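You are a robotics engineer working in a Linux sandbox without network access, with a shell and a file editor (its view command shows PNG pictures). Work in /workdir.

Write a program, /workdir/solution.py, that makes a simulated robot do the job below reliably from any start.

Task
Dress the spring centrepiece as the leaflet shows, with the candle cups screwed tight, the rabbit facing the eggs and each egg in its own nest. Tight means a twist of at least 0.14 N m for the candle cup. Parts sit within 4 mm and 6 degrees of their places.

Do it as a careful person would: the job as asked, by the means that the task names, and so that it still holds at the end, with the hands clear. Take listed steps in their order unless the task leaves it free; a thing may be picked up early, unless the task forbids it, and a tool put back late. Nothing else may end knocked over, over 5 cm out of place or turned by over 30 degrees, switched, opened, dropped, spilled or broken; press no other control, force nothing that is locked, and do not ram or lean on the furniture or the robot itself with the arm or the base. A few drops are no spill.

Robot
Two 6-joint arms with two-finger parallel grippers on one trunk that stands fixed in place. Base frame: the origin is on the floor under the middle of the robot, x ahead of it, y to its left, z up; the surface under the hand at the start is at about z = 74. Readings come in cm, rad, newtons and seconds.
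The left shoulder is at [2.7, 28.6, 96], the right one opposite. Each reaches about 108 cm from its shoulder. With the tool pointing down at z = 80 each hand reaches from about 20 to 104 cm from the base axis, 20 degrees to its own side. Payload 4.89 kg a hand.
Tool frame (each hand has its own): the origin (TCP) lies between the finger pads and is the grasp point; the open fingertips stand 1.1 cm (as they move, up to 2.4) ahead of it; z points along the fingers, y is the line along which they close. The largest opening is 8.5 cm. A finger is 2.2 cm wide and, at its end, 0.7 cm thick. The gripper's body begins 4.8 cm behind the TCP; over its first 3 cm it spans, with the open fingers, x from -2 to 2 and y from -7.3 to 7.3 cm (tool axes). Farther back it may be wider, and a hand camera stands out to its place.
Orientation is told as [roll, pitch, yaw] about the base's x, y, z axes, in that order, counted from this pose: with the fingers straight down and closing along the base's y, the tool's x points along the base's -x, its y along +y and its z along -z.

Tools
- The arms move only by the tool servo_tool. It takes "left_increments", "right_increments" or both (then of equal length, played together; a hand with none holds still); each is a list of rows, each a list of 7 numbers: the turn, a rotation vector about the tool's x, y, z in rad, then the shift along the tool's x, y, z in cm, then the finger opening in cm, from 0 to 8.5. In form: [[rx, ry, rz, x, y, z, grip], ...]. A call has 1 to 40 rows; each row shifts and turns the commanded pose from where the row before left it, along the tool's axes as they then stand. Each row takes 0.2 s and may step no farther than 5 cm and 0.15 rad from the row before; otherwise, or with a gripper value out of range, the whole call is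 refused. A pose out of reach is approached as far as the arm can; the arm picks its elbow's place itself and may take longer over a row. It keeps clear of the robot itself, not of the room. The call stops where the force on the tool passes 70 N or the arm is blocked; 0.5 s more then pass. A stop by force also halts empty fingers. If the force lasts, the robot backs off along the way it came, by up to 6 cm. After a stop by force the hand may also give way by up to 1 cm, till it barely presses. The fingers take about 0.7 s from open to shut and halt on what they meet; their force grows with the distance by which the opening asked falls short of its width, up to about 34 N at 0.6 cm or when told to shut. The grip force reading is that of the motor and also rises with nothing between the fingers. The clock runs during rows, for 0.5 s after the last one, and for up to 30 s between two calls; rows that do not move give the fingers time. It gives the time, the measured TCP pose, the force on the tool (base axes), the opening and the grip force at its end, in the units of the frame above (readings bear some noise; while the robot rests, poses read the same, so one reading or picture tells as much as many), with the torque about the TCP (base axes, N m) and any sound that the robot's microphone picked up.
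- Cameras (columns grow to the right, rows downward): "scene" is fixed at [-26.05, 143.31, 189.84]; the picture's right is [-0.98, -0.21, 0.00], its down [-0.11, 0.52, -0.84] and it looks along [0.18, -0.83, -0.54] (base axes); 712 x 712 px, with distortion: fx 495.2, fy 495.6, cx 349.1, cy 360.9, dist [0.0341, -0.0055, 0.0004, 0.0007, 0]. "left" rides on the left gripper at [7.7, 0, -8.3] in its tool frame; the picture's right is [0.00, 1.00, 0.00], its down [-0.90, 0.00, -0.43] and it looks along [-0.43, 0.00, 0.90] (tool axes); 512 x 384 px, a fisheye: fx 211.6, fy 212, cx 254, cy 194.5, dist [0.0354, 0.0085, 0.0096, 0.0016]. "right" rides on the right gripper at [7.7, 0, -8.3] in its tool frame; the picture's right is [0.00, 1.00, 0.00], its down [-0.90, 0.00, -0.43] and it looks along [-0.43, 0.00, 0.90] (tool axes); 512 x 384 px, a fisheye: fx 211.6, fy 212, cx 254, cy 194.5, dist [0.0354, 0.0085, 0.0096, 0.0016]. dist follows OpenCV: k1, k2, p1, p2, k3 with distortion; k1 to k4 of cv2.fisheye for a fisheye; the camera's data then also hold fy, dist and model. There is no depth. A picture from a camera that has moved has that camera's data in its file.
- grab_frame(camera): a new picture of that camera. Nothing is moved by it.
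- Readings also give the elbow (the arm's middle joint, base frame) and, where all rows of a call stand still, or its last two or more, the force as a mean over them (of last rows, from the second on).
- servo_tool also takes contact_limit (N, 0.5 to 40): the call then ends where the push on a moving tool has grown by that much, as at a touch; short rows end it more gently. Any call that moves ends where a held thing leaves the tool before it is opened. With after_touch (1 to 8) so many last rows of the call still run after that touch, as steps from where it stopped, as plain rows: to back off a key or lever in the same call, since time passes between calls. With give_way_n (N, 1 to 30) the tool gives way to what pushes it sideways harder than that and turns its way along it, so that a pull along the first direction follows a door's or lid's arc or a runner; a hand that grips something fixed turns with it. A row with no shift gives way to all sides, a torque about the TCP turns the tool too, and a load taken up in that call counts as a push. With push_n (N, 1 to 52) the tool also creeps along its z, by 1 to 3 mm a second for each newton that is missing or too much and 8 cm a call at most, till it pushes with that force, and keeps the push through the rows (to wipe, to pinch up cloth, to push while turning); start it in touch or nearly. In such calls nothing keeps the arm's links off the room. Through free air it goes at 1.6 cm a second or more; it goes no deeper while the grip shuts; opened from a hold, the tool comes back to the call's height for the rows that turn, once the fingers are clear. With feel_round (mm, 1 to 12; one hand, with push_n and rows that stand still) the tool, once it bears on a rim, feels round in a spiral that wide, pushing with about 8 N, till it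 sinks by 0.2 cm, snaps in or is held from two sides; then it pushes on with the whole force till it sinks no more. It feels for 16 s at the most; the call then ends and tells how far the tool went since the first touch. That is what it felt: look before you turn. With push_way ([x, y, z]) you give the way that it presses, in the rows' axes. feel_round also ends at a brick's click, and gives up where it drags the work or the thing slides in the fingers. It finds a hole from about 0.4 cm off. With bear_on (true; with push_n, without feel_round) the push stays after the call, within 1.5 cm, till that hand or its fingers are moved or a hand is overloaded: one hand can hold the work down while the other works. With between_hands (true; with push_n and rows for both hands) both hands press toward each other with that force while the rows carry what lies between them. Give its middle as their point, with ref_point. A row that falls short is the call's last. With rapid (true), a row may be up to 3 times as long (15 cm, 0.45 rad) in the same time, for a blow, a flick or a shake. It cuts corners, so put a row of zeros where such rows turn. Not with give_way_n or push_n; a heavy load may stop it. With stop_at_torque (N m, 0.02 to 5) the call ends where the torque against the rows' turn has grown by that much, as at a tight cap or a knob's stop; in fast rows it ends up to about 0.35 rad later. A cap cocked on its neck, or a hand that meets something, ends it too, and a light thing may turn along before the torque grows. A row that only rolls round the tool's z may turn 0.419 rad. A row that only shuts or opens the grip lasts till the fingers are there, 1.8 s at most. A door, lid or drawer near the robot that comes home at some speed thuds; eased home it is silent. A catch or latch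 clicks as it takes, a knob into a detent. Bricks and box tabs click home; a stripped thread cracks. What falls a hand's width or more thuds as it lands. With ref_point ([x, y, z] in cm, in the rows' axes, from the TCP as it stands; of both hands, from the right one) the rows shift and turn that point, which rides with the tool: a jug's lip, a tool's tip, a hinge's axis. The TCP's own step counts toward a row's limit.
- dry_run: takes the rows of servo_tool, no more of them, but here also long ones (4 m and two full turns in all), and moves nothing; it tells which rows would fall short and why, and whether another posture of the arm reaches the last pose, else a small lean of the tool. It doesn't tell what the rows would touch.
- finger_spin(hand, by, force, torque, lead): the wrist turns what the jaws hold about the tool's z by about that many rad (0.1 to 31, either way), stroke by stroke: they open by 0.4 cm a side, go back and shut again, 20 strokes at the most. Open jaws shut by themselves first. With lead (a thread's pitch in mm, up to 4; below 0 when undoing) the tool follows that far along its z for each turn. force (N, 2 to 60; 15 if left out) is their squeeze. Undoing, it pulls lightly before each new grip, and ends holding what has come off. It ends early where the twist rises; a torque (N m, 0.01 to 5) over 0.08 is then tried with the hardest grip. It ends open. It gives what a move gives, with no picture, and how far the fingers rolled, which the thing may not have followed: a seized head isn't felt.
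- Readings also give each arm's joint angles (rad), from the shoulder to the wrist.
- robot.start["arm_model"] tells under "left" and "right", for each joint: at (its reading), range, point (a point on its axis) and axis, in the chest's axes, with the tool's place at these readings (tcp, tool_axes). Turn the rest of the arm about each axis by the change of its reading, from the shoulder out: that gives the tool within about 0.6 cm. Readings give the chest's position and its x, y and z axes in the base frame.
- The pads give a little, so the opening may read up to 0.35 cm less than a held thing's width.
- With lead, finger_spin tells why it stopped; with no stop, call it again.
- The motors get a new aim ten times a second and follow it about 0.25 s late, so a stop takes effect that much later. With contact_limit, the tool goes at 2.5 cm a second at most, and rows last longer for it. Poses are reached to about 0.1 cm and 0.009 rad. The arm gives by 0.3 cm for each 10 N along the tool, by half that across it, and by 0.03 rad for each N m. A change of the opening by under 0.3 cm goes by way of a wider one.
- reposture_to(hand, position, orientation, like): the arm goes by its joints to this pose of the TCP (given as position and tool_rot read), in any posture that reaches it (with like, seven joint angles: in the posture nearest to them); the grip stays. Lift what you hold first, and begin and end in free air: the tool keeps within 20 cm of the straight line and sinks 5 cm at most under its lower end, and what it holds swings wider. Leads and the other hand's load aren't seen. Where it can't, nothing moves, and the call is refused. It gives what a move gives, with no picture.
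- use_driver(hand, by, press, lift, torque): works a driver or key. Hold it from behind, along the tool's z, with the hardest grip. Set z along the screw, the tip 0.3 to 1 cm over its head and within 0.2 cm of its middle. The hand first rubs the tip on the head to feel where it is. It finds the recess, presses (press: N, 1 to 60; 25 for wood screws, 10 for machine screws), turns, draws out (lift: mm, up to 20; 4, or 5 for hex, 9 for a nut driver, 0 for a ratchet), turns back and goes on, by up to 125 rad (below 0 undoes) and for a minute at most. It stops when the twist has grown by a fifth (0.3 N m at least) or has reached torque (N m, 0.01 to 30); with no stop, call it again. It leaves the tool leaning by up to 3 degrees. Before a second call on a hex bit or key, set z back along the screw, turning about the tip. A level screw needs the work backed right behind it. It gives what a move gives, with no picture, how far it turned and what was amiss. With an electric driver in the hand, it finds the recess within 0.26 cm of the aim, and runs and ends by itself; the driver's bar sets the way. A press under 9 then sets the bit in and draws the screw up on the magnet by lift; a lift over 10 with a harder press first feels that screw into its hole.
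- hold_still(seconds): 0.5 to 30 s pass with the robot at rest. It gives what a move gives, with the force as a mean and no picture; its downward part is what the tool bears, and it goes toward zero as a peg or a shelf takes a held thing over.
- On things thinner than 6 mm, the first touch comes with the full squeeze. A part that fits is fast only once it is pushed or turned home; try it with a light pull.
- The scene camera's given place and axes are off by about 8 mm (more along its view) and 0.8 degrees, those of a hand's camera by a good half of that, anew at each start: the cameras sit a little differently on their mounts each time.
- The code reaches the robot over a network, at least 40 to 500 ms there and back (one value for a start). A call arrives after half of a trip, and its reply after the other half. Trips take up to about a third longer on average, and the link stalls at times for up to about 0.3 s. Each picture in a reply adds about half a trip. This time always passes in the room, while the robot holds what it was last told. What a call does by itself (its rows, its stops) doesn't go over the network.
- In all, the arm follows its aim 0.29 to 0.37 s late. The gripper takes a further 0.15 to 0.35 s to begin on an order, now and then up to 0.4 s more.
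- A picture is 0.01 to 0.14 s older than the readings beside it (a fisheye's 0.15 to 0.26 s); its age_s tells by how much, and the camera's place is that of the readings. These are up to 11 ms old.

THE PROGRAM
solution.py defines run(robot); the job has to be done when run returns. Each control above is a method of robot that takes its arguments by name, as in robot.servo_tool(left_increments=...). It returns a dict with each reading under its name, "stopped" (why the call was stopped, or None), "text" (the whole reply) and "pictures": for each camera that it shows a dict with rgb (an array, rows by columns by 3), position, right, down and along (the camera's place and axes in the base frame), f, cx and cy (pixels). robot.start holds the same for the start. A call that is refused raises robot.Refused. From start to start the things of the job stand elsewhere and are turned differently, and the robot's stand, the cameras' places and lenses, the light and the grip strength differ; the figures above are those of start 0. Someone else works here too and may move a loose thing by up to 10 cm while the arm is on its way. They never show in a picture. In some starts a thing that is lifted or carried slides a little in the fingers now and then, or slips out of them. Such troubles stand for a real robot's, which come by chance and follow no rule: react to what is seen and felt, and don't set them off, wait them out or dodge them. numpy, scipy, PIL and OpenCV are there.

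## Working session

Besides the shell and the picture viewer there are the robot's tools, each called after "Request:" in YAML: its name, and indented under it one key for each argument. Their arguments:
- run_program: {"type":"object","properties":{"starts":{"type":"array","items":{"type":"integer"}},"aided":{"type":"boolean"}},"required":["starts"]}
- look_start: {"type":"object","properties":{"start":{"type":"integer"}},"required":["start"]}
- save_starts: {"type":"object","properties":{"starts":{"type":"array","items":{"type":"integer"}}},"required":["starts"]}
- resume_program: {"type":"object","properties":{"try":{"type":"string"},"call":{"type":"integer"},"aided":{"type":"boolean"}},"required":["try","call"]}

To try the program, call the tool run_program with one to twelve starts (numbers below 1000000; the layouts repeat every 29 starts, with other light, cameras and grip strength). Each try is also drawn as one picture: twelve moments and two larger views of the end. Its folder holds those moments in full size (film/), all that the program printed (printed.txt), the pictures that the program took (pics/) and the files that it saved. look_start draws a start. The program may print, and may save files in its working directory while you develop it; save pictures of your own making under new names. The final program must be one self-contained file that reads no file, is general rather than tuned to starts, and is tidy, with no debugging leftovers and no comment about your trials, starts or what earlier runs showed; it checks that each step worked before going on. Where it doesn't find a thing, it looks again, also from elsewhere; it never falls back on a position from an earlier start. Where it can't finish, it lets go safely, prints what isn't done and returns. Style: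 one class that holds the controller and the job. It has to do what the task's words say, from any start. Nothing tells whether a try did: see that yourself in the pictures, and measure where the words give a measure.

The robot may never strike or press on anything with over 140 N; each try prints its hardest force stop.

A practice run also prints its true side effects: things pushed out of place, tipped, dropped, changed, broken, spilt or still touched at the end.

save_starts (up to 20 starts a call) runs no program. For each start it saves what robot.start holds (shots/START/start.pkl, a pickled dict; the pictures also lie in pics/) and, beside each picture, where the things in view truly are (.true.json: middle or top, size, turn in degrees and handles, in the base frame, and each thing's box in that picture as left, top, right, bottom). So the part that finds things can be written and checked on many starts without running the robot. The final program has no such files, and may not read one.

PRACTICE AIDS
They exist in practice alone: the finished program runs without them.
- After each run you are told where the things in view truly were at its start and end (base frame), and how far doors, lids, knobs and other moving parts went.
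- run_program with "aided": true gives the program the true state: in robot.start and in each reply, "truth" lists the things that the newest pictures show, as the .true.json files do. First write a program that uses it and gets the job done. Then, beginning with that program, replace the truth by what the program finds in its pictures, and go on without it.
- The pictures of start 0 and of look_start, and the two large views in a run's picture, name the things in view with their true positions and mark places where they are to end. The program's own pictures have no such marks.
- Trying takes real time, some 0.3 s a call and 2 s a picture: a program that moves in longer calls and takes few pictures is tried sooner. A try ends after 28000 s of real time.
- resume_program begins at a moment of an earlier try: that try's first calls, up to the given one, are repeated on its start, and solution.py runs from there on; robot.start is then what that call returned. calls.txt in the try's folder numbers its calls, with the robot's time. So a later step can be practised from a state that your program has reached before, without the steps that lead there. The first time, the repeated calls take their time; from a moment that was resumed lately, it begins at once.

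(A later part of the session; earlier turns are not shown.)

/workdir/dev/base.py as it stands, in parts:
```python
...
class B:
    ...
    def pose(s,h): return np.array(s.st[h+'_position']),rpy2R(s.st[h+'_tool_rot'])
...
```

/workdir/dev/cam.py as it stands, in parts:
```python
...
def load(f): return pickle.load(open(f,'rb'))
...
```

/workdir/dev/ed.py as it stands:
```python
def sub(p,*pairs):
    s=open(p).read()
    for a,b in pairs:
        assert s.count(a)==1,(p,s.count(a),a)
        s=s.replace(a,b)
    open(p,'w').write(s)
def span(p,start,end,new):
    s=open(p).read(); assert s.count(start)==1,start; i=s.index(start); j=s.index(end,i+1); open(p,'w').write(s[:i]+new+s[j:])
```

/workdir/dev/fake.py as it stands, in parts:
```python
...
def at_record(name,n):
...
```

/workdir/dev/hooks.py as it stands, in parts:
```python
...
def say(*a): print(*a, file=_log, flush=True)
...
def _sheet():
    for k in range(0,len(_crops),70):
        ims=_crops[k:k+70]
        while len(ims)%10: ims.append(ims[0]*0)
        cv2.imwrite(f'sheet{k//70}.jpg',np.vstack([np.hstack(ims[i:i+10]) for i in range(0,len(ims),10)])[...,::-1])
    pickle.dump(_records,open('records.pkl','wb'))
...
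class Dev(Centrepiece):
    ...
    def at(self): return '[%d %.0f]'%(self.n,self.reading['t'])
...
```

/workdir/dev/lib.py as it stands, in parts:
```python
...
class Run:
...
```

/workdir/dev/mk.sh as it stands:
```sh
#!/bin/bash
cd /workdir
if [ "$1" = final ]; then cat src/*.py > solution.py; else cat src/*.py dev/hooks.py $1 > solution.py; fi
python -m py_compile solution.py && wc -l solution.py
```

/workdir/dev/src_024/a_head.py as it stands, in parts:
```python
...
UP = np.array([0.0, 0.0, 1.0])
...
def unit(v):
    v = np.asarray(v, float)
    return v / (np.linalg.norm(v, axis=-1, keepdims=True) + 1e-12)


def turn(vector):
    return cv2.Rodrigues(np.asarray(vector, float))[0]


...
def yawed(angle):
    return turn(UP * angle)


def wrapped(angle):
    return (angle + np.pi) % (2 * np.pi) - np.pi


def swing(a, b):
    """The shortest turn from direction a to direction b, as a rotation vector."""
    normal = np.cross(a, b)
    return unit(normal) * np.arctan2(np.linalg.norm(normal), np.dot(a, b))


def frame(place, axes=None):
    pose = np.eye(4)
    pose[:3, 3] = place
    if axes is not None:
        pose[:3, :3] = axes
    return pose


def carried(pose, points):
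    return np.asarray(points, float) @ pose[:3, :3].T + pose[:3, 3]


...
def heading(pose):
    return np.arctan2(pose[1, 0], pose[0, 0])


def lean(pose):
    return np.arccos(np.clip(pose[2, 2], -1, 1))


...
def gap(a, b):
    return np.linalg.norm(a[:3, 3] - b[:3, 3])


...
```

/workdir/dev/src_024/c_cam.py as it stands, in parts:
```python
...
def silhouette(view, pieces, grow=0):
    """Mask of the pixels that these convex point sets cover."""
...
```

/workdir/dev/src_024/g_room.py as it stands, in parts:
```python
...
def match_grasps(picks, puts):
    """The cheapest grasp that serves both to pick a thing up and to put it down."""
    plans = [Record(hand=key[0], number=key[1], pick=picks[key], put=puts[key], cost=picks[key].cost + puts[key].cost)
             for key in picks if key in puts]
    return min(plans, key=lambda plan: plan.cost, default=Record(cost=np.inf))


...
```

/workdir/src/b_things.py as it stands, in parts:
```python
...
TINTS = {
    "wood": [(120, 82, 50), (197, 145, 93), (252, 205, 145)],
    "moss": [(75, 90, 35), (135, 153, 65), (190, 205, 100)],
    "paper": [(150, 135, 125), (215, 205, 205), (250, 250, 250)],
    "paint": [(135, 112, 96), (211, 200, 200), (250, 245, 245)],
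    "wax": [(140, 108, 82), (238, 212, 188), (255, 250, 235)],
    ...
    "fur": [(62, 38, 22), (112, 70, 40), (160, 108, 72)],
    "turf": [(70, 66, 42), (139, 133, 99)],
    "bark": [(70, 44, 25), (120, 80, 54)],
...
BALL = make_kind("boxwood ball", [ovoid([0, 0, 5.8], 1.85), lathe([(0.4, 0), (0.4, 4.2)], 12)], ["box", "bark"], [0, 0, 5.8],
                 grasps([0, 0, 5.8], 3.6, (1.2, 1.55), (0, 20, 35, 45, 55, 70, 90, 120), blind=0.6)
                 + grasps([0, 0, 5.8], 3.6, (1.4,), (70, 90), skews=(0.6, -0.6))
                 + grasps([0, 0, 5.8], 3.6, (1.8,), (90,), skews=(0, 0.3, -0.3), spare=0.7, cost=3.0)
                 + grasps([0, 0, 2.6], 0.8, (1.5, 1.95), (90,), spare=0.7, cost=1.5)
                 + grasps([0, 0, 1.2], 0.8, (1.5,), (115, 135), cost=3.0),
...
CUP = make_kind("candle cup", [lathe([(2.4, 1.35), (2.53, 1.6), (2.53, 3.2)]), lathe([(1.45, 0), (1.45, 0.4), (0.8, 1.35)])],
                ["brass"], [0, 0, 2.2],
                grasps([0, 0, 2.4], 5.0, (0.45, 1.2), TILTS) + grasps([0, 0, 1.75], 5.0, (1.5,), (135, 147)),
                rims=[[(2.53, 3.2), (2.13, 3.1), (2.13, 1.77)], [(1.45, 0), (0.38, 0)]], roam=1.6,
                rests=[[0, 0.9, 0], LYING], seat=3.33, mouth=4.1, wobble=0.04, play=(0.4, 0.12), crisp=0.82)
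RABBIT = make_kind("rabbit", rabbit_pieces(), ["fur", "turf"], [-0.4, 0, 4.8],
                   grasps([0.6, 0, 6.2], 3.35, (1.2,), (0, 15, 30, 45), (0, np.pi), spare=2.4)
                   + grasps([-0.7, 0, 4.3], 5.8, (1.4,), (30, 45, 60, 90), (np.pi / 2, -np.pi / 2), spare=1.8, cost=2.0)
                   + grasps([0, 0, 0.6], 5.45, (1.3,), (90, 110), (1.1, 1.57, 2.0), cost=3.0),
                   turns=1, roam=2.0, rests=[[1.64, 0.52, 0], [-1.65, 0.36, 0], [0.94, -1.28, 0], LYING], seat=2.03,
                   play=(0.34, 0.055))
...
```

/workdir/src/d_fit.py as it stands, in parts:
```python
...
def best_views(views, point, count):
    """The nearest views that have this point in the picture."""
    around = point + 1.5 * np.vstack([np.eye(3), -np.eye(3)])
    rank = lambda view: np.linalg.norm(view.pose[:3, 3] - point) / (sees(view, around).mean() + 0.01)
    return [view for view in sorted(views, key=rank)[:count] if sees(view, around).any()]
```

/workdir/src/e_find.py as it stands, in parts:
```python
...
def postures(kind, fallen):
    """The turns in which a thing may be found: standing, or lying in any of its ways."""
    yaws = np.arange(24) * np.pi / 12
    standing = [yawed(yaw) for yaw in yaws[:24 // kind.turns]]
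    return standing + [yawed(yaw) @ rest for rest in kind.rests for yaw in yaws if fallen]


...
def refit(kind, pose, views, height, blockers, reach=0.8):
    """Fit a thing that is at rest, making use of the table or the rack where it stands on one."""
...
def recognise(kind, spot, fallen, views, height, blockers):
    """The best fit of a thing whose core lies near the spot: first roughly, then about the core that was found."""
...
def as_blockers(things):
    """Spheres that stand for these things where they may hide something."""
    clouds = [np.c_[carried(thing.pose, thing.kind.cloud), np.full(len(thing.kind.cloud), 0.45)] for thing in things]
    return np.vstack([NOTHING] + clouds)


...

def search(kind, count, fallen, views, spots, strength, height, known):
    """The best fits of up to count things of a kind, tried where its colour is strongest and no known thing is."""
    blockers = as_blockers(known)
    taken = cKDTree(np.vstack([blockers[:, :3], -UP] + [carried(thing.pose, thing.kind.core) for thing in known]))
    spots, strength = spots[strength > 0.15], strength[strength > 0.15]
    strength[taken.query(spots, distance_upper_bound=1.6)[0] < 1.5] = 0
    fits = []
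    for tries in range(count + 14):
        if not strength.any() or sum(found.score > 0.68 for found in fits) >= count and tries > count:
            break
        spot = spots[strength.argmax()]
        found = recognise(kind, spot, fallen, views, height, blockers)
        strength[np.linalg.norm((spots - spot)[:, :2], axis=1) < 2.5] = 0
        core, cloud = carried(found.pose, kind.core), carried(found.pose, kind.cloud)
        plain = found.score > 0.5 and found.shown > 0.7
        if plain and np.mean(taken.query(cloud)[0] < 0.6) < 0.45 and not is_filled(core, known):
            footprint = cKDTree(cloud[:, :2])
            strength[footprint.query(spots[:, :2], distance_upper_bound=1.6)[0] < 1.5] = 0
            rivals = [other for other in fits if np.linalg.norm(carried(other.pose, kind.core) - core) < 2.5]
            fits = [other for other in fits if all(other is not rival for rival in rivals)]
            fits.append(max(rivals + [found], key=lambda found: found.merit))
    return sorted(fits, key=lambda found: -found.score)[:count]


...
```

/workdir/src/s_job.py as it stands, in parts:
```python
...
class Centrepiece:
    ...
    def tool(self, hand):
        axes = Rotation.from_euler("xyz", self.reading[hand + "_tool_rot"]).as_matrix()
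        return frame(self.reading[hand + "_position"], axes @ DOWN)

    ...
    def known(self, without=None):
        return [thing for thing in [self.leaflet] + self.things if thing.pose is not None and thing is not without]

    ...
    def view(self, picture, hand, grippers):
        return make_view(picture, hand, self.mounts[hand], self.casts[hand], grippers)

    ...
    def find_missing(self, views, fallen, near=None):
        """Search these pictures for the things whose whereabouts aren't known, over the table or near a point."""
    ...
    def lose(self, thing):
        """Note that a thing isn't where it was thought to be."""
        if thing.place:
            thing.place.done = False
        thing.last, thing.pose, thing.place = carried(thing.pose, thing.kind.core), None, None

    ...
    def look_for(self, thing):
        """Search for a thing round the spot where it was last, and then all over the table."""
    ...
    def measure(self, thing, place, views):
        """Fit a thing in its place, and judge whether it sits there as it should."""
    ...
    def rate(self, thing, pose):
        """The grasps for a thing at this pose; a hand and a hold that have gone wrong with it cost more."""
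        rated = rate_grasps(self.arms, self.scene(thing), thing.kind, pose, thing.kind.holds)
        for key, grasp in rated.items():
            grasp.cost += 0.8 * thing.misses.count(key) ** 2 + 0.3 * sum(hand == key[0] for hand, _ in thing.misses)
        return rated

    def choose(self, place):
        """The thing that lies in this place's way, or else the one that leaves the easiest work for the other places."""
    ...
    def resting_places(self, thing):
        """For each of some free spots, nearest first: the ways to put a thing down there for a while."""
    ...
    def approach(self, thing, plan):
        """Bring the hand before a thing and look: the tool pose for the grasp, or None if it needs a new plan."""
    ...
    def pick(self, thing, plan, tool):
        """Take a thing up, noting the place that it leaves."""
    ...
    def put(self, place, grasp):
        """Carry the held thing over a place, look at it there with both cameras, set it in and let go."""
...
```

```bash
cd /workdir && cat > dev/t_r3.py <<'E'
exec(open('/workdir/dev/fake.py').read())
import re
cases=[]
for d in sorted(glob.glob('runs/025_*')):
    t=open(d+'/log.txt').read()
    ns=[int(x) for x in re.findall(r'\[(\d+) \d+\]   inspect rabbit True',t)][:2]
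    R=Run(d[5:])
    c=at_record(d[5:],ns[0]); cases.append((c,[R.view(ns[0]-1),R.view(ns[0])]))
    c=at_record(d[5:],ns[1]); vs=[R.view(n) for n in sorted(k for k in R.by if k<=ns[1])[-6:]]
    cases.append((c,best_views(vs,carried(c.bed@c.places[5].pose,RABBIT.core),4)))
for tint in ([(70,66,42),(139,133,99)],[(70,66,42),(139,133,99),(138,160,115),(66,78,50)]):
    TINTS['turf']=tint; out=[]
    for c,vs in cases:
        for v in vs: v.maps={}
        t=[t for t in c.things if t.kind is RABBIT][0]; p=c.bed@c.places[5].pose
        f=c.measure(t,c.places[5],vs); out.append([f.score,*(f.pose[:3,3]-p[:3,3]),np.degrees(wrapped(heading(f.pose)-heading(p))),f.good])
    print(np.array(out)[::2].T); print(np.array(out)[1::2].T)
E
python dev/t_r3.py; cat > /tmp/e5.py <<'E'
exec(open('/workdir/dev/ed.py').read())
sub('/workdir/src/b_things.py',('"turf": [(70, 66, 42), (139, 133, 99)],','"turf": [(70, 66, 42), (139, 133, 99), (138, 160, 115), (66, 78, 50)],'))
sub('/workdir/src/e_find.py',
('''def search(kind,''','''def disentangled(kind, found, other, height, blockers):
    """Where a fit runs through another one, the best fit to what the pictures show beside that one."""
    if cdist(carried(found.pose, kind.cloud), carried(other.pose, kind.cloud)).min() > 0.4:
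        return found
    pieces = [carried(other.pose, piece) for piece in kind.pieces]
    views = [Record(**{**vars(view), "free": view.free * ~silhouette(view, pieces, 2)}) for view in found.views]
    fresh = recognise(kind, carried(found.pose, kind.core), True, views, height, blockers)
    return fresh if fresh.merit > refit(kind, found.pose, views, height, blockers).merit + 4 else found


def search(kind,'''),
('''    return sorted(fits, key=lambda found: -found.score)[:count]
''','''    fits = sorted(fits, key=lambda found: -found.score)[:count]
    for i, j in itertools.permutations(reversed(range(len(fits))), 2):
        fits[i] = disentangled(kind, fits[i], fits[j], height, blockers)
    return fits
'''))
E
python /tmp/e5.py; cat > dev/t_b2.py <<'E'
exec(open('/workdir/dev/fake.py').read())
_d=disentangled
def disentangled(kind,found,other,h,b):
    if cdist(carried(found.pose, kind.cloud), carried(other.pose, kind.cloud)).min() <= 0.4:
        pieces = [carried(other.pose, piece) for piece in kind.pieces]
        views = [Record(**{**vars(view), "free": view.free * ~silhouette(view, pieces, 2)}) for view in found.views]
        fresh = recognise(kind, carried(found.pose, kind.core), True, views, h,b)
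        print('   tangled',found.pose[:3,3],found.merit,refit(kind, found.pose, views, h,b).merit,'->',fresh.pose[:3,3],fresh.merit,fresh.score)
    return _d(kind,found,other,h,b)
for d in sorted(glob.glob('runs/025_*')):
    R=Run(d[5:]); first=[x for x in R.rec if x['n']>50][0]; c=at_record(d[5:],first['n'])
    vs=[v for v in (R.view(r['n']) for r in R.rec[:16]) if v.tool[2,3]>96]
    for t in c.things:
        if t.kind is BALL: t.pose=None
    c.find_missing(vs,False); print(d,[carried(t.pose,BALL.middle).round(1) for t in c.things if t.kind is BALL and t.pose is not None])
E
python dev/t_b2.py
```

```text
[[ 0.58  0.62  0.55  0.63  0.59  0.59  0.62  0.57  0.63  0.58  0.61  0.66]
 [-0.09 -0.27 -0.1  -0.17 -0.13 -0.03  0.02  0.07 -0.06 -0.04 -0.08 -0.05]
 [-0.03  0.02 -0.14 -0.13  0.06 -0.   -0.01 -0.03 -0.02 -0.15 -0.02 -0.04]
 [ 0.08  0.02  0.05  0.07  0.05  0.03  0.03  0.07  0.12 -0.01  0.06  0.02]
 [ 1.07 -0.82  0.01  0.45 -0.19 -1.95 -1.87  0.68  1.15 -0.2  -0.68 -1.42]
 [ 1.    1.    1.    1.    1.    1.    1.    1.    1.    1.    1.    1.  ]]
[[ 0.66  0.69  0.65  0.71  0.68  0.69  0.71  0.72  0.71  0.68  0.68  0.74]
 [ 0.03 -0.02 -0.02 -0.08 -0.04 -0.    0.02  0.08 -0.07 -0.1  -0.13 -0.09]
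 [-0.05 -0.08 -0.09  0.01  0.   -0.11  0.01 -0.14  0.04  0.02 -0.07 -0.06]
 [ 0.01  0.03  0.01  0.03  0.03  0.05  0.05  0.09  0.08  0.03  0.09  0.09]
 [ 2.39 -0.31 -0.61 -0.78 -0.89 -1.49 -1.64 -1.04  1.89 -1.37 -1.55 -1.2 ]
 [ 1.    1.    1.    1.    1.    1.    1.    1.    1.    1.    1.    1.  ]]
[[ 0.58  0.62  0.55  0.63  0.59  0.59  0.62  0.57  0.63  0.58  0.61  0.66]
 [-0.09 -0.27 -0.09 -0.17 -0.13 -0.03  0.03  0.07 -0.06 -0.04 -0.08 -0.05]
 [-0.03  0.02 -0.1  -0.13  0.06 -0.   -0.02 -0.03 -0.02 -0.15 -0.03 -0.04]
 [ 0.08  0.02  0.04  0.07  0.05  0.03  0.03  0.07  0.12 -0.01  0.06  0.02]
 [ 1.07 -0.82 -0.1   0.45 -0.09 -1.84 -1.87  0.7   1.15 -0.08 -0.47 -1.42]
 [ 1.    1.    1.    1.    1.    1.    1.    1.    1.    1.    1.    1.  ]]
[[ 0.66  0.69  0.65  0.71  0.68  0.68  0.71  0.72  0.71  0.68  0.68  0.74]
 [ 0.03 -0.02 -0.01 -0.08 -0.04 -0.    0.02  0.08 -0.07 -0.1  -0.13 -0.09]
 [-0.05 -0.08 -0.09  0.01  0.   -0.11  0.01 -0.14  0.05  0.02 -0.07 -0.06]
 [ 0.01  0.03  0.01  0.03  0.03  0.05  0.05  0.09  0.08  0.03  0.09  0.09]
 [ 2.39 -0.31 -0.57 -0.82 -0.89 -1.49 -1.64 -1.04  1.88 -1.38 -1.55 -1.2 ]
 [ 1.    1.    1.    1.    1.    1.    1.    1.    1.    1.    1.    1.  ]]
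runs/025_start130 [array([ 65.2, -57.5,  75.6]), array([ 55.4, -59. ,  75.5]), array([ 44.6, -51.5,  75.6]), array([ 52.4, -44.2,  75.5])]
runs/025_start133 [array([ 87. , -44.3,  75.7]), array([ 63.9, -57.1,  75.6]), array([ 52.8, -63.4,  75.7]), array([ 42.4, -32.3,  75.6])]
runs/025_start137 [array([ 85. , -43.4,  75.5]), array([ 84.8, -34. ,  75.7]), array([ 70.3, -51.8,  75.7]), array([ 59.2, -43.4,  75.7])]
   tangled [ 75.35 -44.72  76.89] 62.38121619726705 44.1803534804325 -> [ 78.02 -34.33  76.46] 47.58866850793619 0.5706476474512738
   tangled [ 77.63 -42.29  76.57] 90.77262740588412 58.84972070393386 -> [ 77.7  -42.29  75.65] 60.20364581376911 0.7822142550622762
runs/025_start144 [array([ 90.3, -34.9,  75.6]), array([ 75. , -45. ,  76.1]), array([ 48.5, -34. ,  75.8]), array([ 77.2, -41.5,  77.8])]
runs/025_start148 [array([ 89.4, -49.3,  75.6]), array([ 64.9, -56.4,  75.7]), array([ 55.4, -59.2,  75.7]), array([ 71.2, -51.7,  76.3])]
runs/025_start150 [array([ 95.5, -43.4,  75.6]), array([ 73.7, -50.3,  75.7]), array([ 63.5, -54.9,  75.6]), array([ 64.3, -45. ,  75.7])]
runs/025_start151 [array([ 71.7, -53.2,  75.7]), array([ 91.1, -43.5,  75.9]), array([ 82.7, -46.3,  75.6]), array([ 58. , -26.2,  75.7])]
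runs/025_start152 [array([ 78.5, -39.7,  76.3]), array([ 94.9, -39.7,  75.4]), array([ 64.3, -36.7,  78.5]), array([ 59.2, -52.8,  75.7])]
runs/025_start153 [array([ 62.3, -44.8,  75.7]), array([ 79.2, -40.8,  75.5]), array([ 82.4, -28.5,  75.7]), array([ 57.9, -35.9,  75.5])]
runs/025_start154 [array([ 82.7, -43.8,  75.8]), array([ 44.6, -21.6,  75.8]), array([ 51.7, -46.9,  75.7]), array([ 51.2, -36.4,  75.7])]
runs/025_start156 [array([ 89.1, -20. ,  75.5]), array([ 68.8, -33.4,  75.5]), array([ 85.5, -34.7,  75.5]), array([ 53.8, -23.4,  75.6])]
runs/025_start157 [array([ 90.6, -36.6,  75.6]), array([ 83.2, -30. ,  77.3]), array([ 62. , -44.3,  75.6]), array([84.5, -6.4, 75.8])]
```

```bash
cd /workdir && cat > dev/t_b3.py <<'E'
exec(open('/workdir/dev/fake.py').read())
R=Run('025_start144'); c=at_record('025_start144',53)
vs=[v for v in (R.view(r['n']) for r in R.rec[:16]) if v.tool[2,3]>96]
core=np.array([78.13,-39.83,78.32]); v3=best_views(vs,core,3); print([v.n for v in v3])
bl=as_blockers([t for t in c.known() if t.kind is not BALL])
def about(z): 
    A=turn(swing(UP,unit(z))); return frame(core-A@BALL.core,A)
true=about(core-[79.4,-39.4,76.9]); wrong=about(core-[75.35,-44.72,76.89])
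oth=[t for t in c.known() if t.kind is BALL and gap(t.pose,frame([77.63,-42.29,76.57]))<1][0]
pieces=[carried(oth.pose,p) for p in BALL.pieces]
blank=lambda vs:[Record(**{**vars(view), "free": view.free * ~silhouette(view, pieces, 2)}) for view in vs]
for name,views in (('3',v3),('3 blank',blank(v3)),('near',[R.view(253)]),('near+2',[R.view(253)]+v3[:2]),('near+2 blank',blank([R.view(253)]+v3[:2]))):
    print(name,['%.2f %.1f'%(f.score,f.merit) for f in (refit(BALL,p,views,74,bl) for p in (true,wrong))])
    t0=time.time(); fs=sorted((refit(BALL,frame(core-A@BALL.core,A),views,74,bl) for A in postures(BALL,True) if (core-A@BALL.core)[2]>73.3),key=lambda f:-f.merit)
    print('   ',len(fs),'%.1fs'%(time.time()-t0),[(f.pose[:3,3].round(1),round(f.merit)) for f in fs[:5]])
E
python dev/t_b3.py
```

```text
[30, 33, 27]
3 ['0.76 63.4', '0.64 63.3']
    120 1.9s [(array([ 81.8, -38.6,  74.1]), 66), (array([ 77. , -43.7,  74.2]), 64), (array([ 75.4, -44.6,  76.5]), 63), (array([ 75.3, -44.9,  78.1]), 61), (array([ 81.4, -38.4,  73.7]), 57)]
3 blank ['0.77 63.8', '0.67 45.6']
    120 1.9s [(array([ 81.8, -38.6,  74.1]), 66), (array([ 81.3, -38.4,  73.7]), 57), (array([ 80.7, -37.3,  74. ]), 53), (array([ 82. , -39.6,  74.1]), 53), (array([ 77.2, -43.6,  74. ]), 51)]
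near ['0.68 21.3', '0.65 20.7']
    120 0.7s [(array([ 75.2, -44.9,  78. ]), 22), (array([ 81.8, -38.6,  74. ]), 21), (array([ 75.3, -44.7,  76.9]), 20), (array([ 75.4, -44.7,  79.9]), 20), (array([ 74. , -43.7,  79.6]), 20)]
near+2 ['0.74 66.8', '0.63 60.9']
    120 2.0s [(array([ 81.8, -38.6,  74.2]), 67), (array([ 75.3, -44.9,  77.9]), 62), (array([ 75.3, -44.8,  79.7]), 60), (array([ 75.4, -44.8,  77.3]), 59), (array([ 77. , -43.4,  74. ]), 55)]
near+2 blank ['0.71 60.4', '0.64 41.7']
    120 2.0s [(array([ 81.8, -38.6,  74.1]), 63), (array([ 78.1, -36. ,  74. ]), 48), (array([ 81.1, -38.3,  73.7]), 48), (array([ 77.1, -43.7,  74.2]), 46), (array([ 77.6, -35.8,  74.2]), 45)]
```

```bash
cd /workdir && python - <<'E'
exec(open('/workdir/dev/ed.py').read())
sub('/workdir/src/e_find.py',
('''    fresh = recognise(kind, carried(found.pose, kind.core), True, views, height, blockers)
    return fresh if fresh.merit > refit(kind, found.pose, views, height, blockers).merit + 4 else found
''','''    starts = [frame(carried(found.pose, kind.core) - axes @ kind.core, axes) for axes in postures(kind, True)]
    fresh = max((refit(kind, pose, views, height, blockers) for pose in starts), key=lambda trial: trial.merit)
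    return fresh if fresh.merit > refit(kind, found.pose, views, height, blockers).merit + 10 else found
'''))
E
sed -i '2,9d' dev/t_b2.py; python dev/t_b2.py | grep 144; cat dev/x_drop.py dev/x_mix.py; grep -c . dev/x_*.py
```

```text
runs/025_start144 [array([ 90.3, -34.9,  75.6]), array([ 75. , -45. ,  76.1]), array([ 48.5, -34. ,  75.8]), array([ 79.4, -39.4,  77. ])]

_rng=[None]
class Dropper(Dev):
    def go(self,hand,corners,step=3.0):
        if self.held and self.held.hand==hand and step==2.2:
            k=self.held.thing.kind; key='egg' if 'egg' in k.name else 'candle' if k in (TALL,SHORT) else k.name
            self.seen[key]=self.seen.get(key,0)+1
            if self.drops.get(key)==self.seen[key]:
                poses=self.line(hand,corners,step); n=max(2,int(len(poses)*_rng[0].uniform(.3,.9)))
                self.play(hand,poses[:n])
                say(self.at(),'DROP',k.name,self.held.thing.pose[:3,3],'rel bed',carried(inv(self.bed),self.held.thing.pose[:3,3]))
                self.robot.servo_tool(**{hand+'_increments':[[0]*6+[min(8.5,self.held.width+1.5)]]})
                if self.play(hand,poses[n:] or poses[-1:]): raise RuntimeError('stopped')
                self.set_grip(hand,0); return
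        super().go(hand,corners,step)
def run(robot):
    d=Dropper(robot); rng=_rng[0]=np.random.default_rng(int(robot.start['pictures']['left']['rgb'].sum()))
    d.seen={}; d.drops={}
    for k in rng.permutation(5)[:3]:
        key,n=[('candle cup',2),('candle',2),('egg',4),('boxwood ball',4),('rabbit',1)][k]; d.drops[key]=int(rng.integers(1,n+1))
    print(d.drops)
    try: d.run()
    except KeyboardInterrupt: print('limit')
    except Exception: traceback.print_exc(); say(traceback.format_exc())
    finally:
        _sheet(); print(d.at(),'cpu %.0f mem %d'%(time.process_time(),resource.getrusage(0).ru_maxrss/1024))
LIMIT=1200

_rng=[None]
class Dropper(Dev):
    def go(self,hand,corners,step=3.0):
        if self.held and self.held.hand==hand and step==2.2:
            k=self.held.thing.kind; key='egg' if 'egg' in k.name else 'candle' if k in (TALL,SHORT) else k.name
            self.seen[key]=self.seen.get(key,0)+1
            if self.drops.get(key)==self.seen[key]:
                poses=self.line(hand,corners,step); n=max(2,int(len(poses)*_rng[0].uniform(.3,.9)))
                self.play(hand,poses[:n])
                say(self.at(),'DROP',k.name,self.held.thing.pose[:3,3],'rel bed',carried(inv(self.bed),self.held.thing.pose[:3,3]))
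                self.robot.servo_tool(**{hand+'_increments':[[0]*6+[min(8.5,self.held.width+1.5)]]})
                if self.play(hand,poses[n:] or poses[-1:]): raise RuntimeError('stopped')
                self.set_grip(hand,0); return
        super().go(hand,corners,step)
class Mixer(Dropper):
    laid=()
    def wick_mark(self,thing,pose):
        n=self.n; m=super().wick_mark(thing,pose)
        say(self.at(),'WICK',thing.kind.name,'top' if pose[:3,2]@getattr(thing,'true',UP)>0 else 'bottom','%.4f'%m,'looked' if self.n>n else 'unseen')
        return m
    def fill(self,place):
        if place.kind in (TALL,SHORT) and place.kind.name not in self.laid:
            self.laid+=(place.kind.name,); thing=self.choose(place); rng=_rng[0]
            picks=self.rate(thing,thing.pose); opts=[]
            for number,rests in zip(range(3),self.resting_places(thing)):
                for rest in rests:
                    if lean(rest.pose)>1:
                        p=match_grasps(picks,self.rate(thing,self.bed@rest.pose)); p.place=rest
                        if p.cost<9: opts.append(p)
            if opts:
                p=opts[rng.integers(len(opts))]; p.hold=thing.kind.holds[p.number]
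                say(self.at(),'DROP by laying',thing.kind.name,p.hand,p.cost,(self.bed@p.place.pose)[:3,3])
                tool=self.approach(thing,p)
                if tool is not None:
                    self.pick(thing,p,tool); self.put(p.place,p.put)
                    thing.true=thing.pose[:3,2].copy(); self.lose(thing)
        super().fill(place)
def run(robot):
    d=Mixer(robot); rng=_rng[0]=np.random.default_rng(int(robot.start['pictures']['left']['rgb'].sum()))
    d.seen={}; d.drops={}
    for k in rng.permutation([2,3,4])[:2]:
        key,n=[('candle cup',2),('candle',2),('egg',4),('boxwood ball',4),('rabbit',1)][k]; d.drops[key]=int(rng.integers(1,n+1))
    print(d.drops)
    try: d.run()
    except KeyboardInterrupt: print('limit')
    except Exception: traceback.print_exc(); say(traceback.format_exc())
    finally:
        _sheet(); print(d.at(),'cpu %.0f mem %d'%(time.process_time(),resource.getrusage(0).ru_maxrss/1024))
LIMIT=1200
dev/x_drop.py:26
dev/x_lay.py:41
dev/x_mix.py:49
```

```bash
cd /workdir && cat > dev/x_cup.py <<'E'

class Capsizer(Dev):
    laid=False
    def move_to(self,thing,axes_list,lo):
        for _ in range(4):
            if thing.pose is None: self.look_for(thing)
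            picks=self.rate(thing,thing.pose); opts=[]
            for number,rests in zip(range(2),self.resting_places(thing)):
                spot=carried(self.bed@rests[0].pose,CUP.middle)
                for axes in axes_list:
                    pose=frame([*(spot-axes@CUP.middle)[:2],self.height-(CUP.corners@axes[2]).min()],axes)
                    rest=Record(kind=CUP,pose=inv(self.bed)@pose,mouth=pose[2,3]-self.height)
                    p=match_grasps(picks,self.rate(thing,pose)); p.place=rest; opts.append(p)
            p=min(opts,key=lambda p:p.cost)
            if p.cost==np.inf: say(self.at(),'DROP setup impossible',np.degrees(lean(thing.pose))); return
            p.hold=CUP.holds[p.number]; say(self.at(),'DROP by laying from lean %.0f'%np.degrees(lean(thing.pose)),p.hand,p.cost)
            tool=self.approach(thing,p)
            if tool is not None:
                self.pick(thing,p,tool); self.put(p.place,p.put); self.lose(thing); return
    def fill(self,place):
        if place is not self.places[0]: raise KeyboardInterrupt
        if not self.laid:
            self.laid=True; thing=self.choose(place); ys=[yawed(k*np.pi/4) for k in range(8)]
            self.move_to(thing,[y@turn([0,t,0]) for y in ys for t in (2.0,)],0)
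            self.look_for(thing)
            if lean(thing.pose)<3: self.move_to(thing,[y@turn([0,2.75,0]) for y in ys],0)
            say(self.at(),'DROP setup done')
        super().fill(place)
def run(robot):
    d=(Dev if abs(robot.start['left_position'][0]-X137)<0.02 else Capsizer)(robot)
    try: d.run()
    except KeyboardInterrupt: print('limit',[p.done for p in d.places[:2]])
    except Exception: traceback.print_exc(); say(traceback.format_exc())
    finally:
        _sheet(); print(d.at(),'cpu %.0f'%time.process_time())
LIMIT=900
E
python - <<'E'
import pickle
s=pickle.load(open('/workdir/shots/21/start.pkl','rb')); print(s['left_position'])
open('/workdir/dev/x_cup.py','a').write('X137=%r\n'%s['left_position'][0])
E
head -5 runs/025_start137/calls.txt | cut -c1-200; cat runs/025_start137/pics/000_left.json | head -c 300; echo; cat shots/21/pics/000_left.json | head -c 300; dev/mk.sh dev/x_cup.py
```

```text
[57.88, 22.6, 106.15]
1 2.2 s servo_tool
2 3.4 s hold_still
3 3.6 s grab_frame
4 5.7 s servo_tool
5 6.8 s hold_still
{"position": [54.26, 17.21, 117.34], "right": [0.0011, 1.0, 0.0006], "down": [0.9026, -0.0012, 0.4306], "along": [0.4306, 0.0, -0.9026], "f": 211.6, "cx": 254.0, "cy": 194.5, "fy": 212.0, "dist": [0.0354, 0.0085, 0.0096, 0.0016], "model": "fisheye", "age_s": 0.173}
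{"position": [50.28, 22.55, 114.4], "right": [0.0016, 1.0, -0.0001], "down": [0.9029, -0.0014, 0.4298], "along": [0.4298, -0.0009, -0.9029], "f": 211.6, "cx": 254.0, "cy": 194.5, "fy": 212.0, "dist": [0.0354, 0.0085, 0.0096, 0.0016], "model": "fisheye", "age_s": 0.199}1932 solution.py
```

```bash
cd /workdir && sed -i '/^X137/d; s/d=(Dev if .* else Capsizer)(robot)/d=Capsizer(robot)/' dev/x_cup.py && dev/mk.sh dev/x_cup.py
```

```text
1931 solution.py
```

Request:
run_program:
  starts: [0,2,13,15,16,18]

```text
start 0: the program ran to its end; ended at 275 s after 98 calls; force stops 0; side effects: none; picture: runs/026_start0/film.png
truly, at the start (base frame, cm): moss bed middle [77.4, -11.2, 76.0], turned -85.0 degrees; picket fence middle [69.8, 20.4, 78.7], turned -95.0 degrees; picket fence middle [75.2, 19.9, 78.7], turned -95.0 degrees; picket fence middle [80.7, 19.4, 78.7], turned -95.0 degrees; wooden carrot middle [69.5, -36.0, 78.5], turned -90.0 degrees; boxwood ball middle [99.7, -47.8, 75.8], turned 0.0 degrees; wooden carrot middle [74.7, -36.0, 78.5], turned -90.0 degrees; boxwood ball middle [80.0, -45.8, 76.4], turned -48.0 degrees; wooden carrot middle [79.9, -36.0, 78.5], turned -90.0 degrees; boxwood ball middle [59.1, -33.7, 75.8], turned 48.0 degrees; wooden carrot middle [85.1, -36.0, 78.5], turned -90.0 degrees; boxwood ball middle [68.1, -50.3, 75.8], turned 26.0 degrees; wooden egg middle [59.2, -51.0, 76.4], turned -104.0 degrees; wooden egg middle [68.1, -58.3, 76.4], turned -99.0 degrees; wooden egg middle [76.8, -54.1, 76.4], turned -154.0 degrees; wooden egg middle [56.6, -21.2, 76.4], turned 164.0 degrees
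truly, at the end (base frame, cm): moss bed middle [77.4, -11.2, 76.0], turned -85.0 degrees; picket fence middle [69.8, 20.4, 78.7], turned -95.0 degrees; picket fence middle [75.2, 19.9, 78.7], turned -95.0 degrees; picket fence middle [80.7, 19.4, 78.7], turned -95.0 degrees; wooden carrot middle [69.5, -36.0, 78.5], turned -90.0 degrees; boxwood ball middle [99.7, -47.8, 75.8], turned 0.0 degrees; wooden carrot middle [74.7, -36.0, 78.5], turned -90.0 degrees; boxwood ball middle [80.0, -45.8, 76.4], turned -48.0 degrees; wooden carrot middle [79.9, -36.0, 78.5], turned -90.0 degrees; boxwood ball middle [59.1, -33.7, 75.8], turned 48.0 degrees; wooden carrot middle [85.1, -36.0, 78.5], turned -90.0 degrees; boxwood ball middle [68.1, -50.3, 75.8], turned 26.0 degrees; wooden egg middle [59.2, -51.0, 76.4], turned -104.0 degrees; wooden egg middle [68.1, -58.3, 76.4], turned -99.0 degrees; wooden egg middle [76.8, -54.1, 76.4], turned -154.0 degrees; wooden egg middle [56.6, -21.2, 76.4], turned 164.0 degrees
limit [True, False]
[98 275] cpu 15

start 2: the program ran to its end; ended at 347 s after 127 calls; force stops 0; side effects: none; picture: runs/026_start2/film.png
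truly, at the start (base frame, cm): moss bed middle [60.8, -7.0, 76.0], turned -90.0 degrees; picket fence middle [55.6, 20.7, 78.7], turned -95.0 degrees; picket fence middle [61.1, 20.3, 78.7], turned -95.0 degrees; picket fence middle [66.6, 19.8, 78.7], turned -95.0 degrees; wooden carrot middle [56.2, -32.5, 78.5], turned -90.0 degrees; boxwood ball middle [56.2, -38.5, 78.6], turned -90.0 degrees; wooden carrot middle [61.4, -32.5, 78.5], turned -90.0 degrees; boxwood ball middle [74.1, -47.6, 75.8], turned 133.0 degrees; wooden carrot middle [66.6, -32.5, 78.5], turned -90.0 degrees; boxwood ball middle [45.8, -43.9, 75.8], turned -126.0 degrees; wooden carrot middle [71.8, -32.5, 78.5], turned -90.0 degrees; boxwood ball middle [75.0, -22.4, 75.8], turned 161.0 degrees; wooden egg middle [43.6, -10.4, 76.4], turned -10.0 degrees; wooden egg middle [54.2, -46.2, 76.4], turned 140.0 degrees; wooden egg middle [45.7, -30.0, 76.4], turned -172.0 degrees; wooden egg middle [45.1, 0.5, 76.4], turned 86.0 degrees
truly, at the end (base frame, cm): moss bed middle [60.8, -7.0, 76.0], turned -90.0 degrees; picket fence middle [55.6, 20.7, 78.7], turned -95.0 degrees; picket fence middle [61.1, 20.3, 78.7], turned -95.0 degrees; picket fence middle [66.6, 19.8, 78.7], turned -95.0 degrees; wooden carrot middle [56.2, -32.5, 78.5], turned -90.0 degrees; boxwood ball middle [56.2, -38.5, 78.6], turned -90.0 degrees; wooden carrot middle [61.4, -32.5, 78.5], turned -90.0 degrees; boxwood ball middle [74.1, -47.6, 75.8], turned 133.0 degrees; wooden carrot middle [66.6, -32.5, 78.5], turned -90.0 degrees; boxwood ball middle [45.8, -43.9, 75.8], turned -126.0 degrees; wooden carrot middle [71.8, -32.5, 78.5], turned -90.0 degrees; boxwood ball middle [75.0, -22.4, 75.8], turned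 161.0 degrees; wooden egg middle [43.6, -10.4, 76.4], turned -10.0 degrees; wooden egg middle [54.2, -46.2, 76.4], turned 140.0 degrees; wooden egg middle [45.7, -30.0, 76.4], turned -172.0 degrees; wooden egg middle [45.1, 0.5, 76.4], turned 86.0 degrees
Trouble: the fingers missed the candle cup.
limit [True, False]
[127 347] cpu 19

start 13: the program ran to its end; ended at 362 s after 145 calls; force stops 0; side effects: none; picture: runs/026_start13/film.png
truly, at the start (base frame, cm): moss bed middle [72.3, -8.0, 76.0], turned -94.0 degrees; picket fence middle [72.2, 22.5, 78.7], turned -103.0 degrees; picket fence middle [77.6, 21.3, 78.7], turned -103.0 degrees; picket fence middle [82.9, 20.1, 78.7], turned -103.0 degrees; wooden carrot middle [64.5, -31.0, 78.5], turned -90.0 degrees; boxwood ball middle [54.4, -19.4, 75.8], turned 58.0 degrees; wooden carrot middle [69.7, -31.0, 78.5], turned -90.0 degrees; boxwood ball middle [69.8, -43.9, 75.8], turned 7.0 degrees; wooden carrot middle [74.9, -31.0, 78.5], turned -90.0 degrees; boxwood ball middle [73.0, -41.0, 77.2], turned 30.0 degrees; wooden carrot middle [80.1, -31.0, 78.5], turned -90.0 degrees; boxwood ball middle [84.7, -46.2, 75.8], turned -90.0 degrees; wooden egg middle [53.1, -29.9, 76.4], turned 149.0 degrees; wooden egg middle [87.7, -36.8, 76.4], turned -177.0 degrees; wooden egg middle [57.3, -36.1, 76.4], turned -81.0 degrees; wooden egg middle [63.2, -48.5, 76.4], turned 10.0 degrees
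truly, at the end (base frame, cm): moss bed middle [72.1, -8.3, 76.0], turned -95.0 degrees; picket fence middle [72.2, 22.5, 78.7], turned -103.0 degrees; picket fence middle [77.6, 21.3, 78.7], turned -103.0 degrees; picket fence middle [82.9, 20.1, 78.7], turned -103.0 degrees; wooden carrot middle [64.5, -31.0, 78.5], turned -90.0 degrees; boxwood ball middle [54.4, -19.4, 75.8], turned 58.0 degrees; wooden carrot middle [69.7, -31.0, 78.5], turned -90.0 degrees; boxwood ball middle [69.8, -43.9, 75.8], turned 7.0 degrees; wooden carrot middle [74.9, -31.0, 78.5], turned -90.0 degrees; boxwood ball middle [73.0, -41.0, 77.2], turned 30.0 degrees; wooden carrot middle [80.1, -31.0, 78.5], turned -90.0 degrees; boxwood ball middle [84.7, -46.2, 75.8], turned -90.0 degrees; wooden egg middle [53.1, -29.9, 76.4], turned 149.0 degrees; wooden egg middle [87.7, -36.8, 76.4], turned -177.0 degrees; wooden egg middle [57.3, -36.1, 76.4], turned -81.0 degrees; wooden egg middle [63.2, -48.5, 76.4], turned 10.0 degrees
Trouble: the candle cup doesn't sit right.
limit [True, False]
[145 362] cpu 26

start 15: the program ran to its end; ended at 293 s after 97 calls; force stops 0; side effects: none; picture: runs/026_start15/film.png
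truly, at the start (base frame, cm): moss bed middle [69.2, -8.4, 76.0], turned -88.0 degrees; picket fence middle [67.4, 19.4, 78.7], turned -78.0 degrees; picket fence middle [72.8, 20.6, 78.7], turned -78.0 degrees; picket fence middle [78.2, 21.7, 78.7], turned -78.0 degrees; wooden carrot middle [59.5, -31.0, 78.5], turned -90.0 degrees; boxwood ball middle [52.3, -23.1, 75.8], turned 65.0 degrees; wooden carrot middle [64.7, -31.0, 78.5], turned -90.0 degrees; boxwood ball middle [57.0, -47.0, 75.8], turned 49.0 degrees; wooden carrot middle [69.9, -31.0, 78.5], turned -90.0 degrees; boxwood ball middle [80.5, -44.0, 75.8], turned -71.0 degrees; wooden carrot middle [75.1, -31.0, 78.5], turned -90.0 degrees; boxwood ball middle [50.7, -34.9, 75.8], turned -148.0 degrees; wooden egg middle [65.0, -52.4, 76.4], turned -93.0 degrees; wooden egg middle [50.8, -14.8, 76.4], turned -26.0 degrees; wooden egg middle [55.0, -55.9, 76.4], turned -40.0 degrees; wooden egg middle [50.2, -6.8, 76.4], turned 141.0 degrees
truly, at the end (base frame, cm): moss bed middle [69.1, -8.4, 76.0], turned -88.0 degrees; picket fence middle [67.4, 19.4, 78.7], turned -78.0 degrees; picket fence middle [72.8, 20.6, 78.7], turned -78.0 degrees; picket fence middle [78.2, 21.7, 78.7], turned -78.0 degrees; wooden carrot middle [59.5, -31.0, 78.5], turned -90.0 degrees; boxwood ball middle [52.3, -23.1, 75.8], turned 65.0 degrees; wooden carrot middle [64.7, -31.0, 78.5], turned -90.0 degrees; boxwood ball middle [57.0, -47.0, 75.8], turned 49.0 degrees; wooden carrot middle [69.9, -31.0, 78.5], turned -90.0 degrees; boxwood ball middle [80.5, -44.0, 75.8], turned -71.0 degrees; wooden carrot middle [75.1, -31.0, 78.5], turned -90.0 degrees; boxwood ball middle [50.7, -34.9, 75.8], turned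 -148.0 degrees; wooden egg middle [65.0, -52.4, 76.4], turned -93.0 degrees; wooden egg middle [50.8, -14.8, 76.4], turned -26.0 degrees; wooden egg middle [55.0, -55.9, 76.4], turned -40.0 degrees; wooden egg middle [50.2, -6.8, 76.4], turned 141.0 degrees
limit [True, False]
[97 293] cpu 15

start 16: the program ran to its end; ended at 268 s after 98 calls; force stops 0; side effects: none; picture: runs/026_start16/film.png
truly, at the start (base frame, cm): moss bed middle [61.9, 3.1, 76.0], turned -91.0 degrees; picket fence middle [59.8, 30.5, 78.7], turned -94.0 degrees; picket fence middle [65.2, 30.1, 78.7], turned -94.0 degrees; picket fence middle [70.7, 29.8, 78.7], turned -94.0 degrees; wooden carrot middle [55.4, -20.5, 78.5], turned -92.0 degrees; boxwood ball middle [42.7, -22.0, 75.8], turned -176.0 degrees; wooden carrot middle [60.6, -20.6, 78.5], turned -92.0 degrees; boxwood ball middle [50.7, -42.6, 75.8], turned -127.0 degrees; wooden carrot middle [65.8, -20.8, 78.5], turned -92.0 degrees; boxwood ball middle [85.3, -24.3, 75.8], turned -44.0 degrees; wooden carrot middle [71.0, -20.9, 78.5], turned -92.0 degrees; boxwood ball middle [75.1, -35.9, 75.8], turned 162.0 degrees; wooden egg middle [63.4, -42.7, 76.4], turned 88.0 degrees; wooden egg middle [43.9, -4.9, 76.4], turned 141.0 degrees; wooden egg middle [62.3, -33.4, 76.4], turned -34.0 degrees; wooden egg middle [47.7, -30.3, 76.4], turned 85.0 degrees
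truly, at the end (base frame, cm): moss bed middle [61.9, 3.1, 76.0], turned -91.0 degrees; picket fence middle [59.8, 30.5, 78.7], turned -94.0 degrees; picket fence middle [65.2, 30.1, 78.7], turned -94.0 degrees; picket fence middle [70.7, 29.8, 78.7], turned -94.0 degrees; wooden carrot middle [55.4, -20.5, 78.5], turned -92.0 degrees; boxwood ball middle [42.7, -22.0, 75.8], turned -176.0 degrees; wooden carrot middle [60.6, -20.6, 78.5], turned -92.0 degrees; boxwood ball middle [50.7, -42.6, 75.8], turned -127.0 degrees; wooden carrot middle [65.8, -20.8, 78.5], turned -92.0 degrees; boxwood ball middle [85.3, -24.3, 75.8], turned -44.0 degrees; wooden carrot middle [71.0, -20.9, 78.5], turned -92.0 degrees; boxwood ball middle [75.1, -35.9, 75.8], turned 162.0 degrees; wooden egg middle [63.4, -42.7, 76.4], turned 88.0 degrees; wooden egg middle [43.9, -4.9, 76.4], turned 141.0 degrees; wooden egg middle [62.3, -33.4, 76.4], turned -34.0 degrees; wooden egg middle [47.7, -30.3, 76.4], turned 85.0 degrees
limit [True, False]
[98 268] cpu 15

start 18: the program ran to its end; ended at 254 s after 86 calls; force stops 0; side effects: none; picture: runs/026_start18/film.png
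truly, at the start (base frame, cm): moss bed middle [60.8, -2.0, 76.0], turned -90.0 degrees; picket fence middle [65.0, 27.1, 78.7], turned -88.0 degrees; picket fence middle [70.5, 27.2, 78.7], turned -88.0 degrees; picket fence middle [76.0, 27.4, 78.7], turned -88.0 degrees; wooden carrot middle [54.0, -25.8, 78.5], turned -87.0 degrees; boxwood ball middle [42.5, -36.1, 75.8], turned -7.0 degrees; wooden carrot middle [59.2, -25.5, 78.5], turned -87.0 degrees; boxwood ball middle [44.8, -45.5, 75.8], turned -68.0 degrees; wooden carrot middle [64.4, -25.3, 78.5], turned -87.0 degrees; boxwood ball middle [69.4, -41.3, 75.8], turned -144.0 degrees; wooden carrot middle [69.6, -25.0, 78.5], turned -87.0 degrees; boxwood ball middle [56.9, -46.8, 75.8], turned 91.0 degrees; wooden egg middle [45.0, -11.1, 76.4], turned -100.0 degrees; wooden egg middle [44.4, 1.6, 76.4], turned -9.0 degrees; wooden egg middle [47.4, -25.5, 76.4], turned 127.0 degrees; wooden egg middle [74.7, -13.2, 76.4], turned -33.0 degrees
truly, at the end (base frame, cm): moss bed middle [60.8, -2.0, 76.0], turned -90.0 degrees; picket fence middle [65.0, 27.1, 78.7], turned -88.0 degrees; picket fence middle [70.5, 27.2, 78.7], turned -88.0 degrees; picket fence middle [76.0, 27.4, 78.7], turned -88.0 degrees; wooden carrot middle [54.0, -25.8, 78.5], turned -87.0 degrees; boxwood ball middle [42.5, -36.1, 75.8], turned -7.0 degrees; wooden carrot middle [59.2, -25.5, 78.5], turned -87.0 degrees; boxwood ball middle [44.8, -45.5, 75.8], turned -68.0 degrees; wooden carrot middle [64.4, -25.3, 78.5], turned -87.0 degrees; boxwood ball middle [69.4, -41.3, 75.8], turned -144.0 degrees; wooden carrot middle [69.6, -25.0, 78.5], turned -87.0 degrees; boxwood ball middle [56.9, -46.8, 75.8], turned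 91.0 degrees; wooden egg middle [45.0, -11.1, 76.4], turned -100.0 degrees; wooden egg middle [44.4, 1.6, 76.4], turned -9.0 degrees; wooden egg middle [47.4, -25.5, 76.4], turned 127.0 degrees; wooden egg middle [74.7, -13.2, 76.4], turned -33.0 degrees
limit [True, False]
[86 254] cpu 12
```

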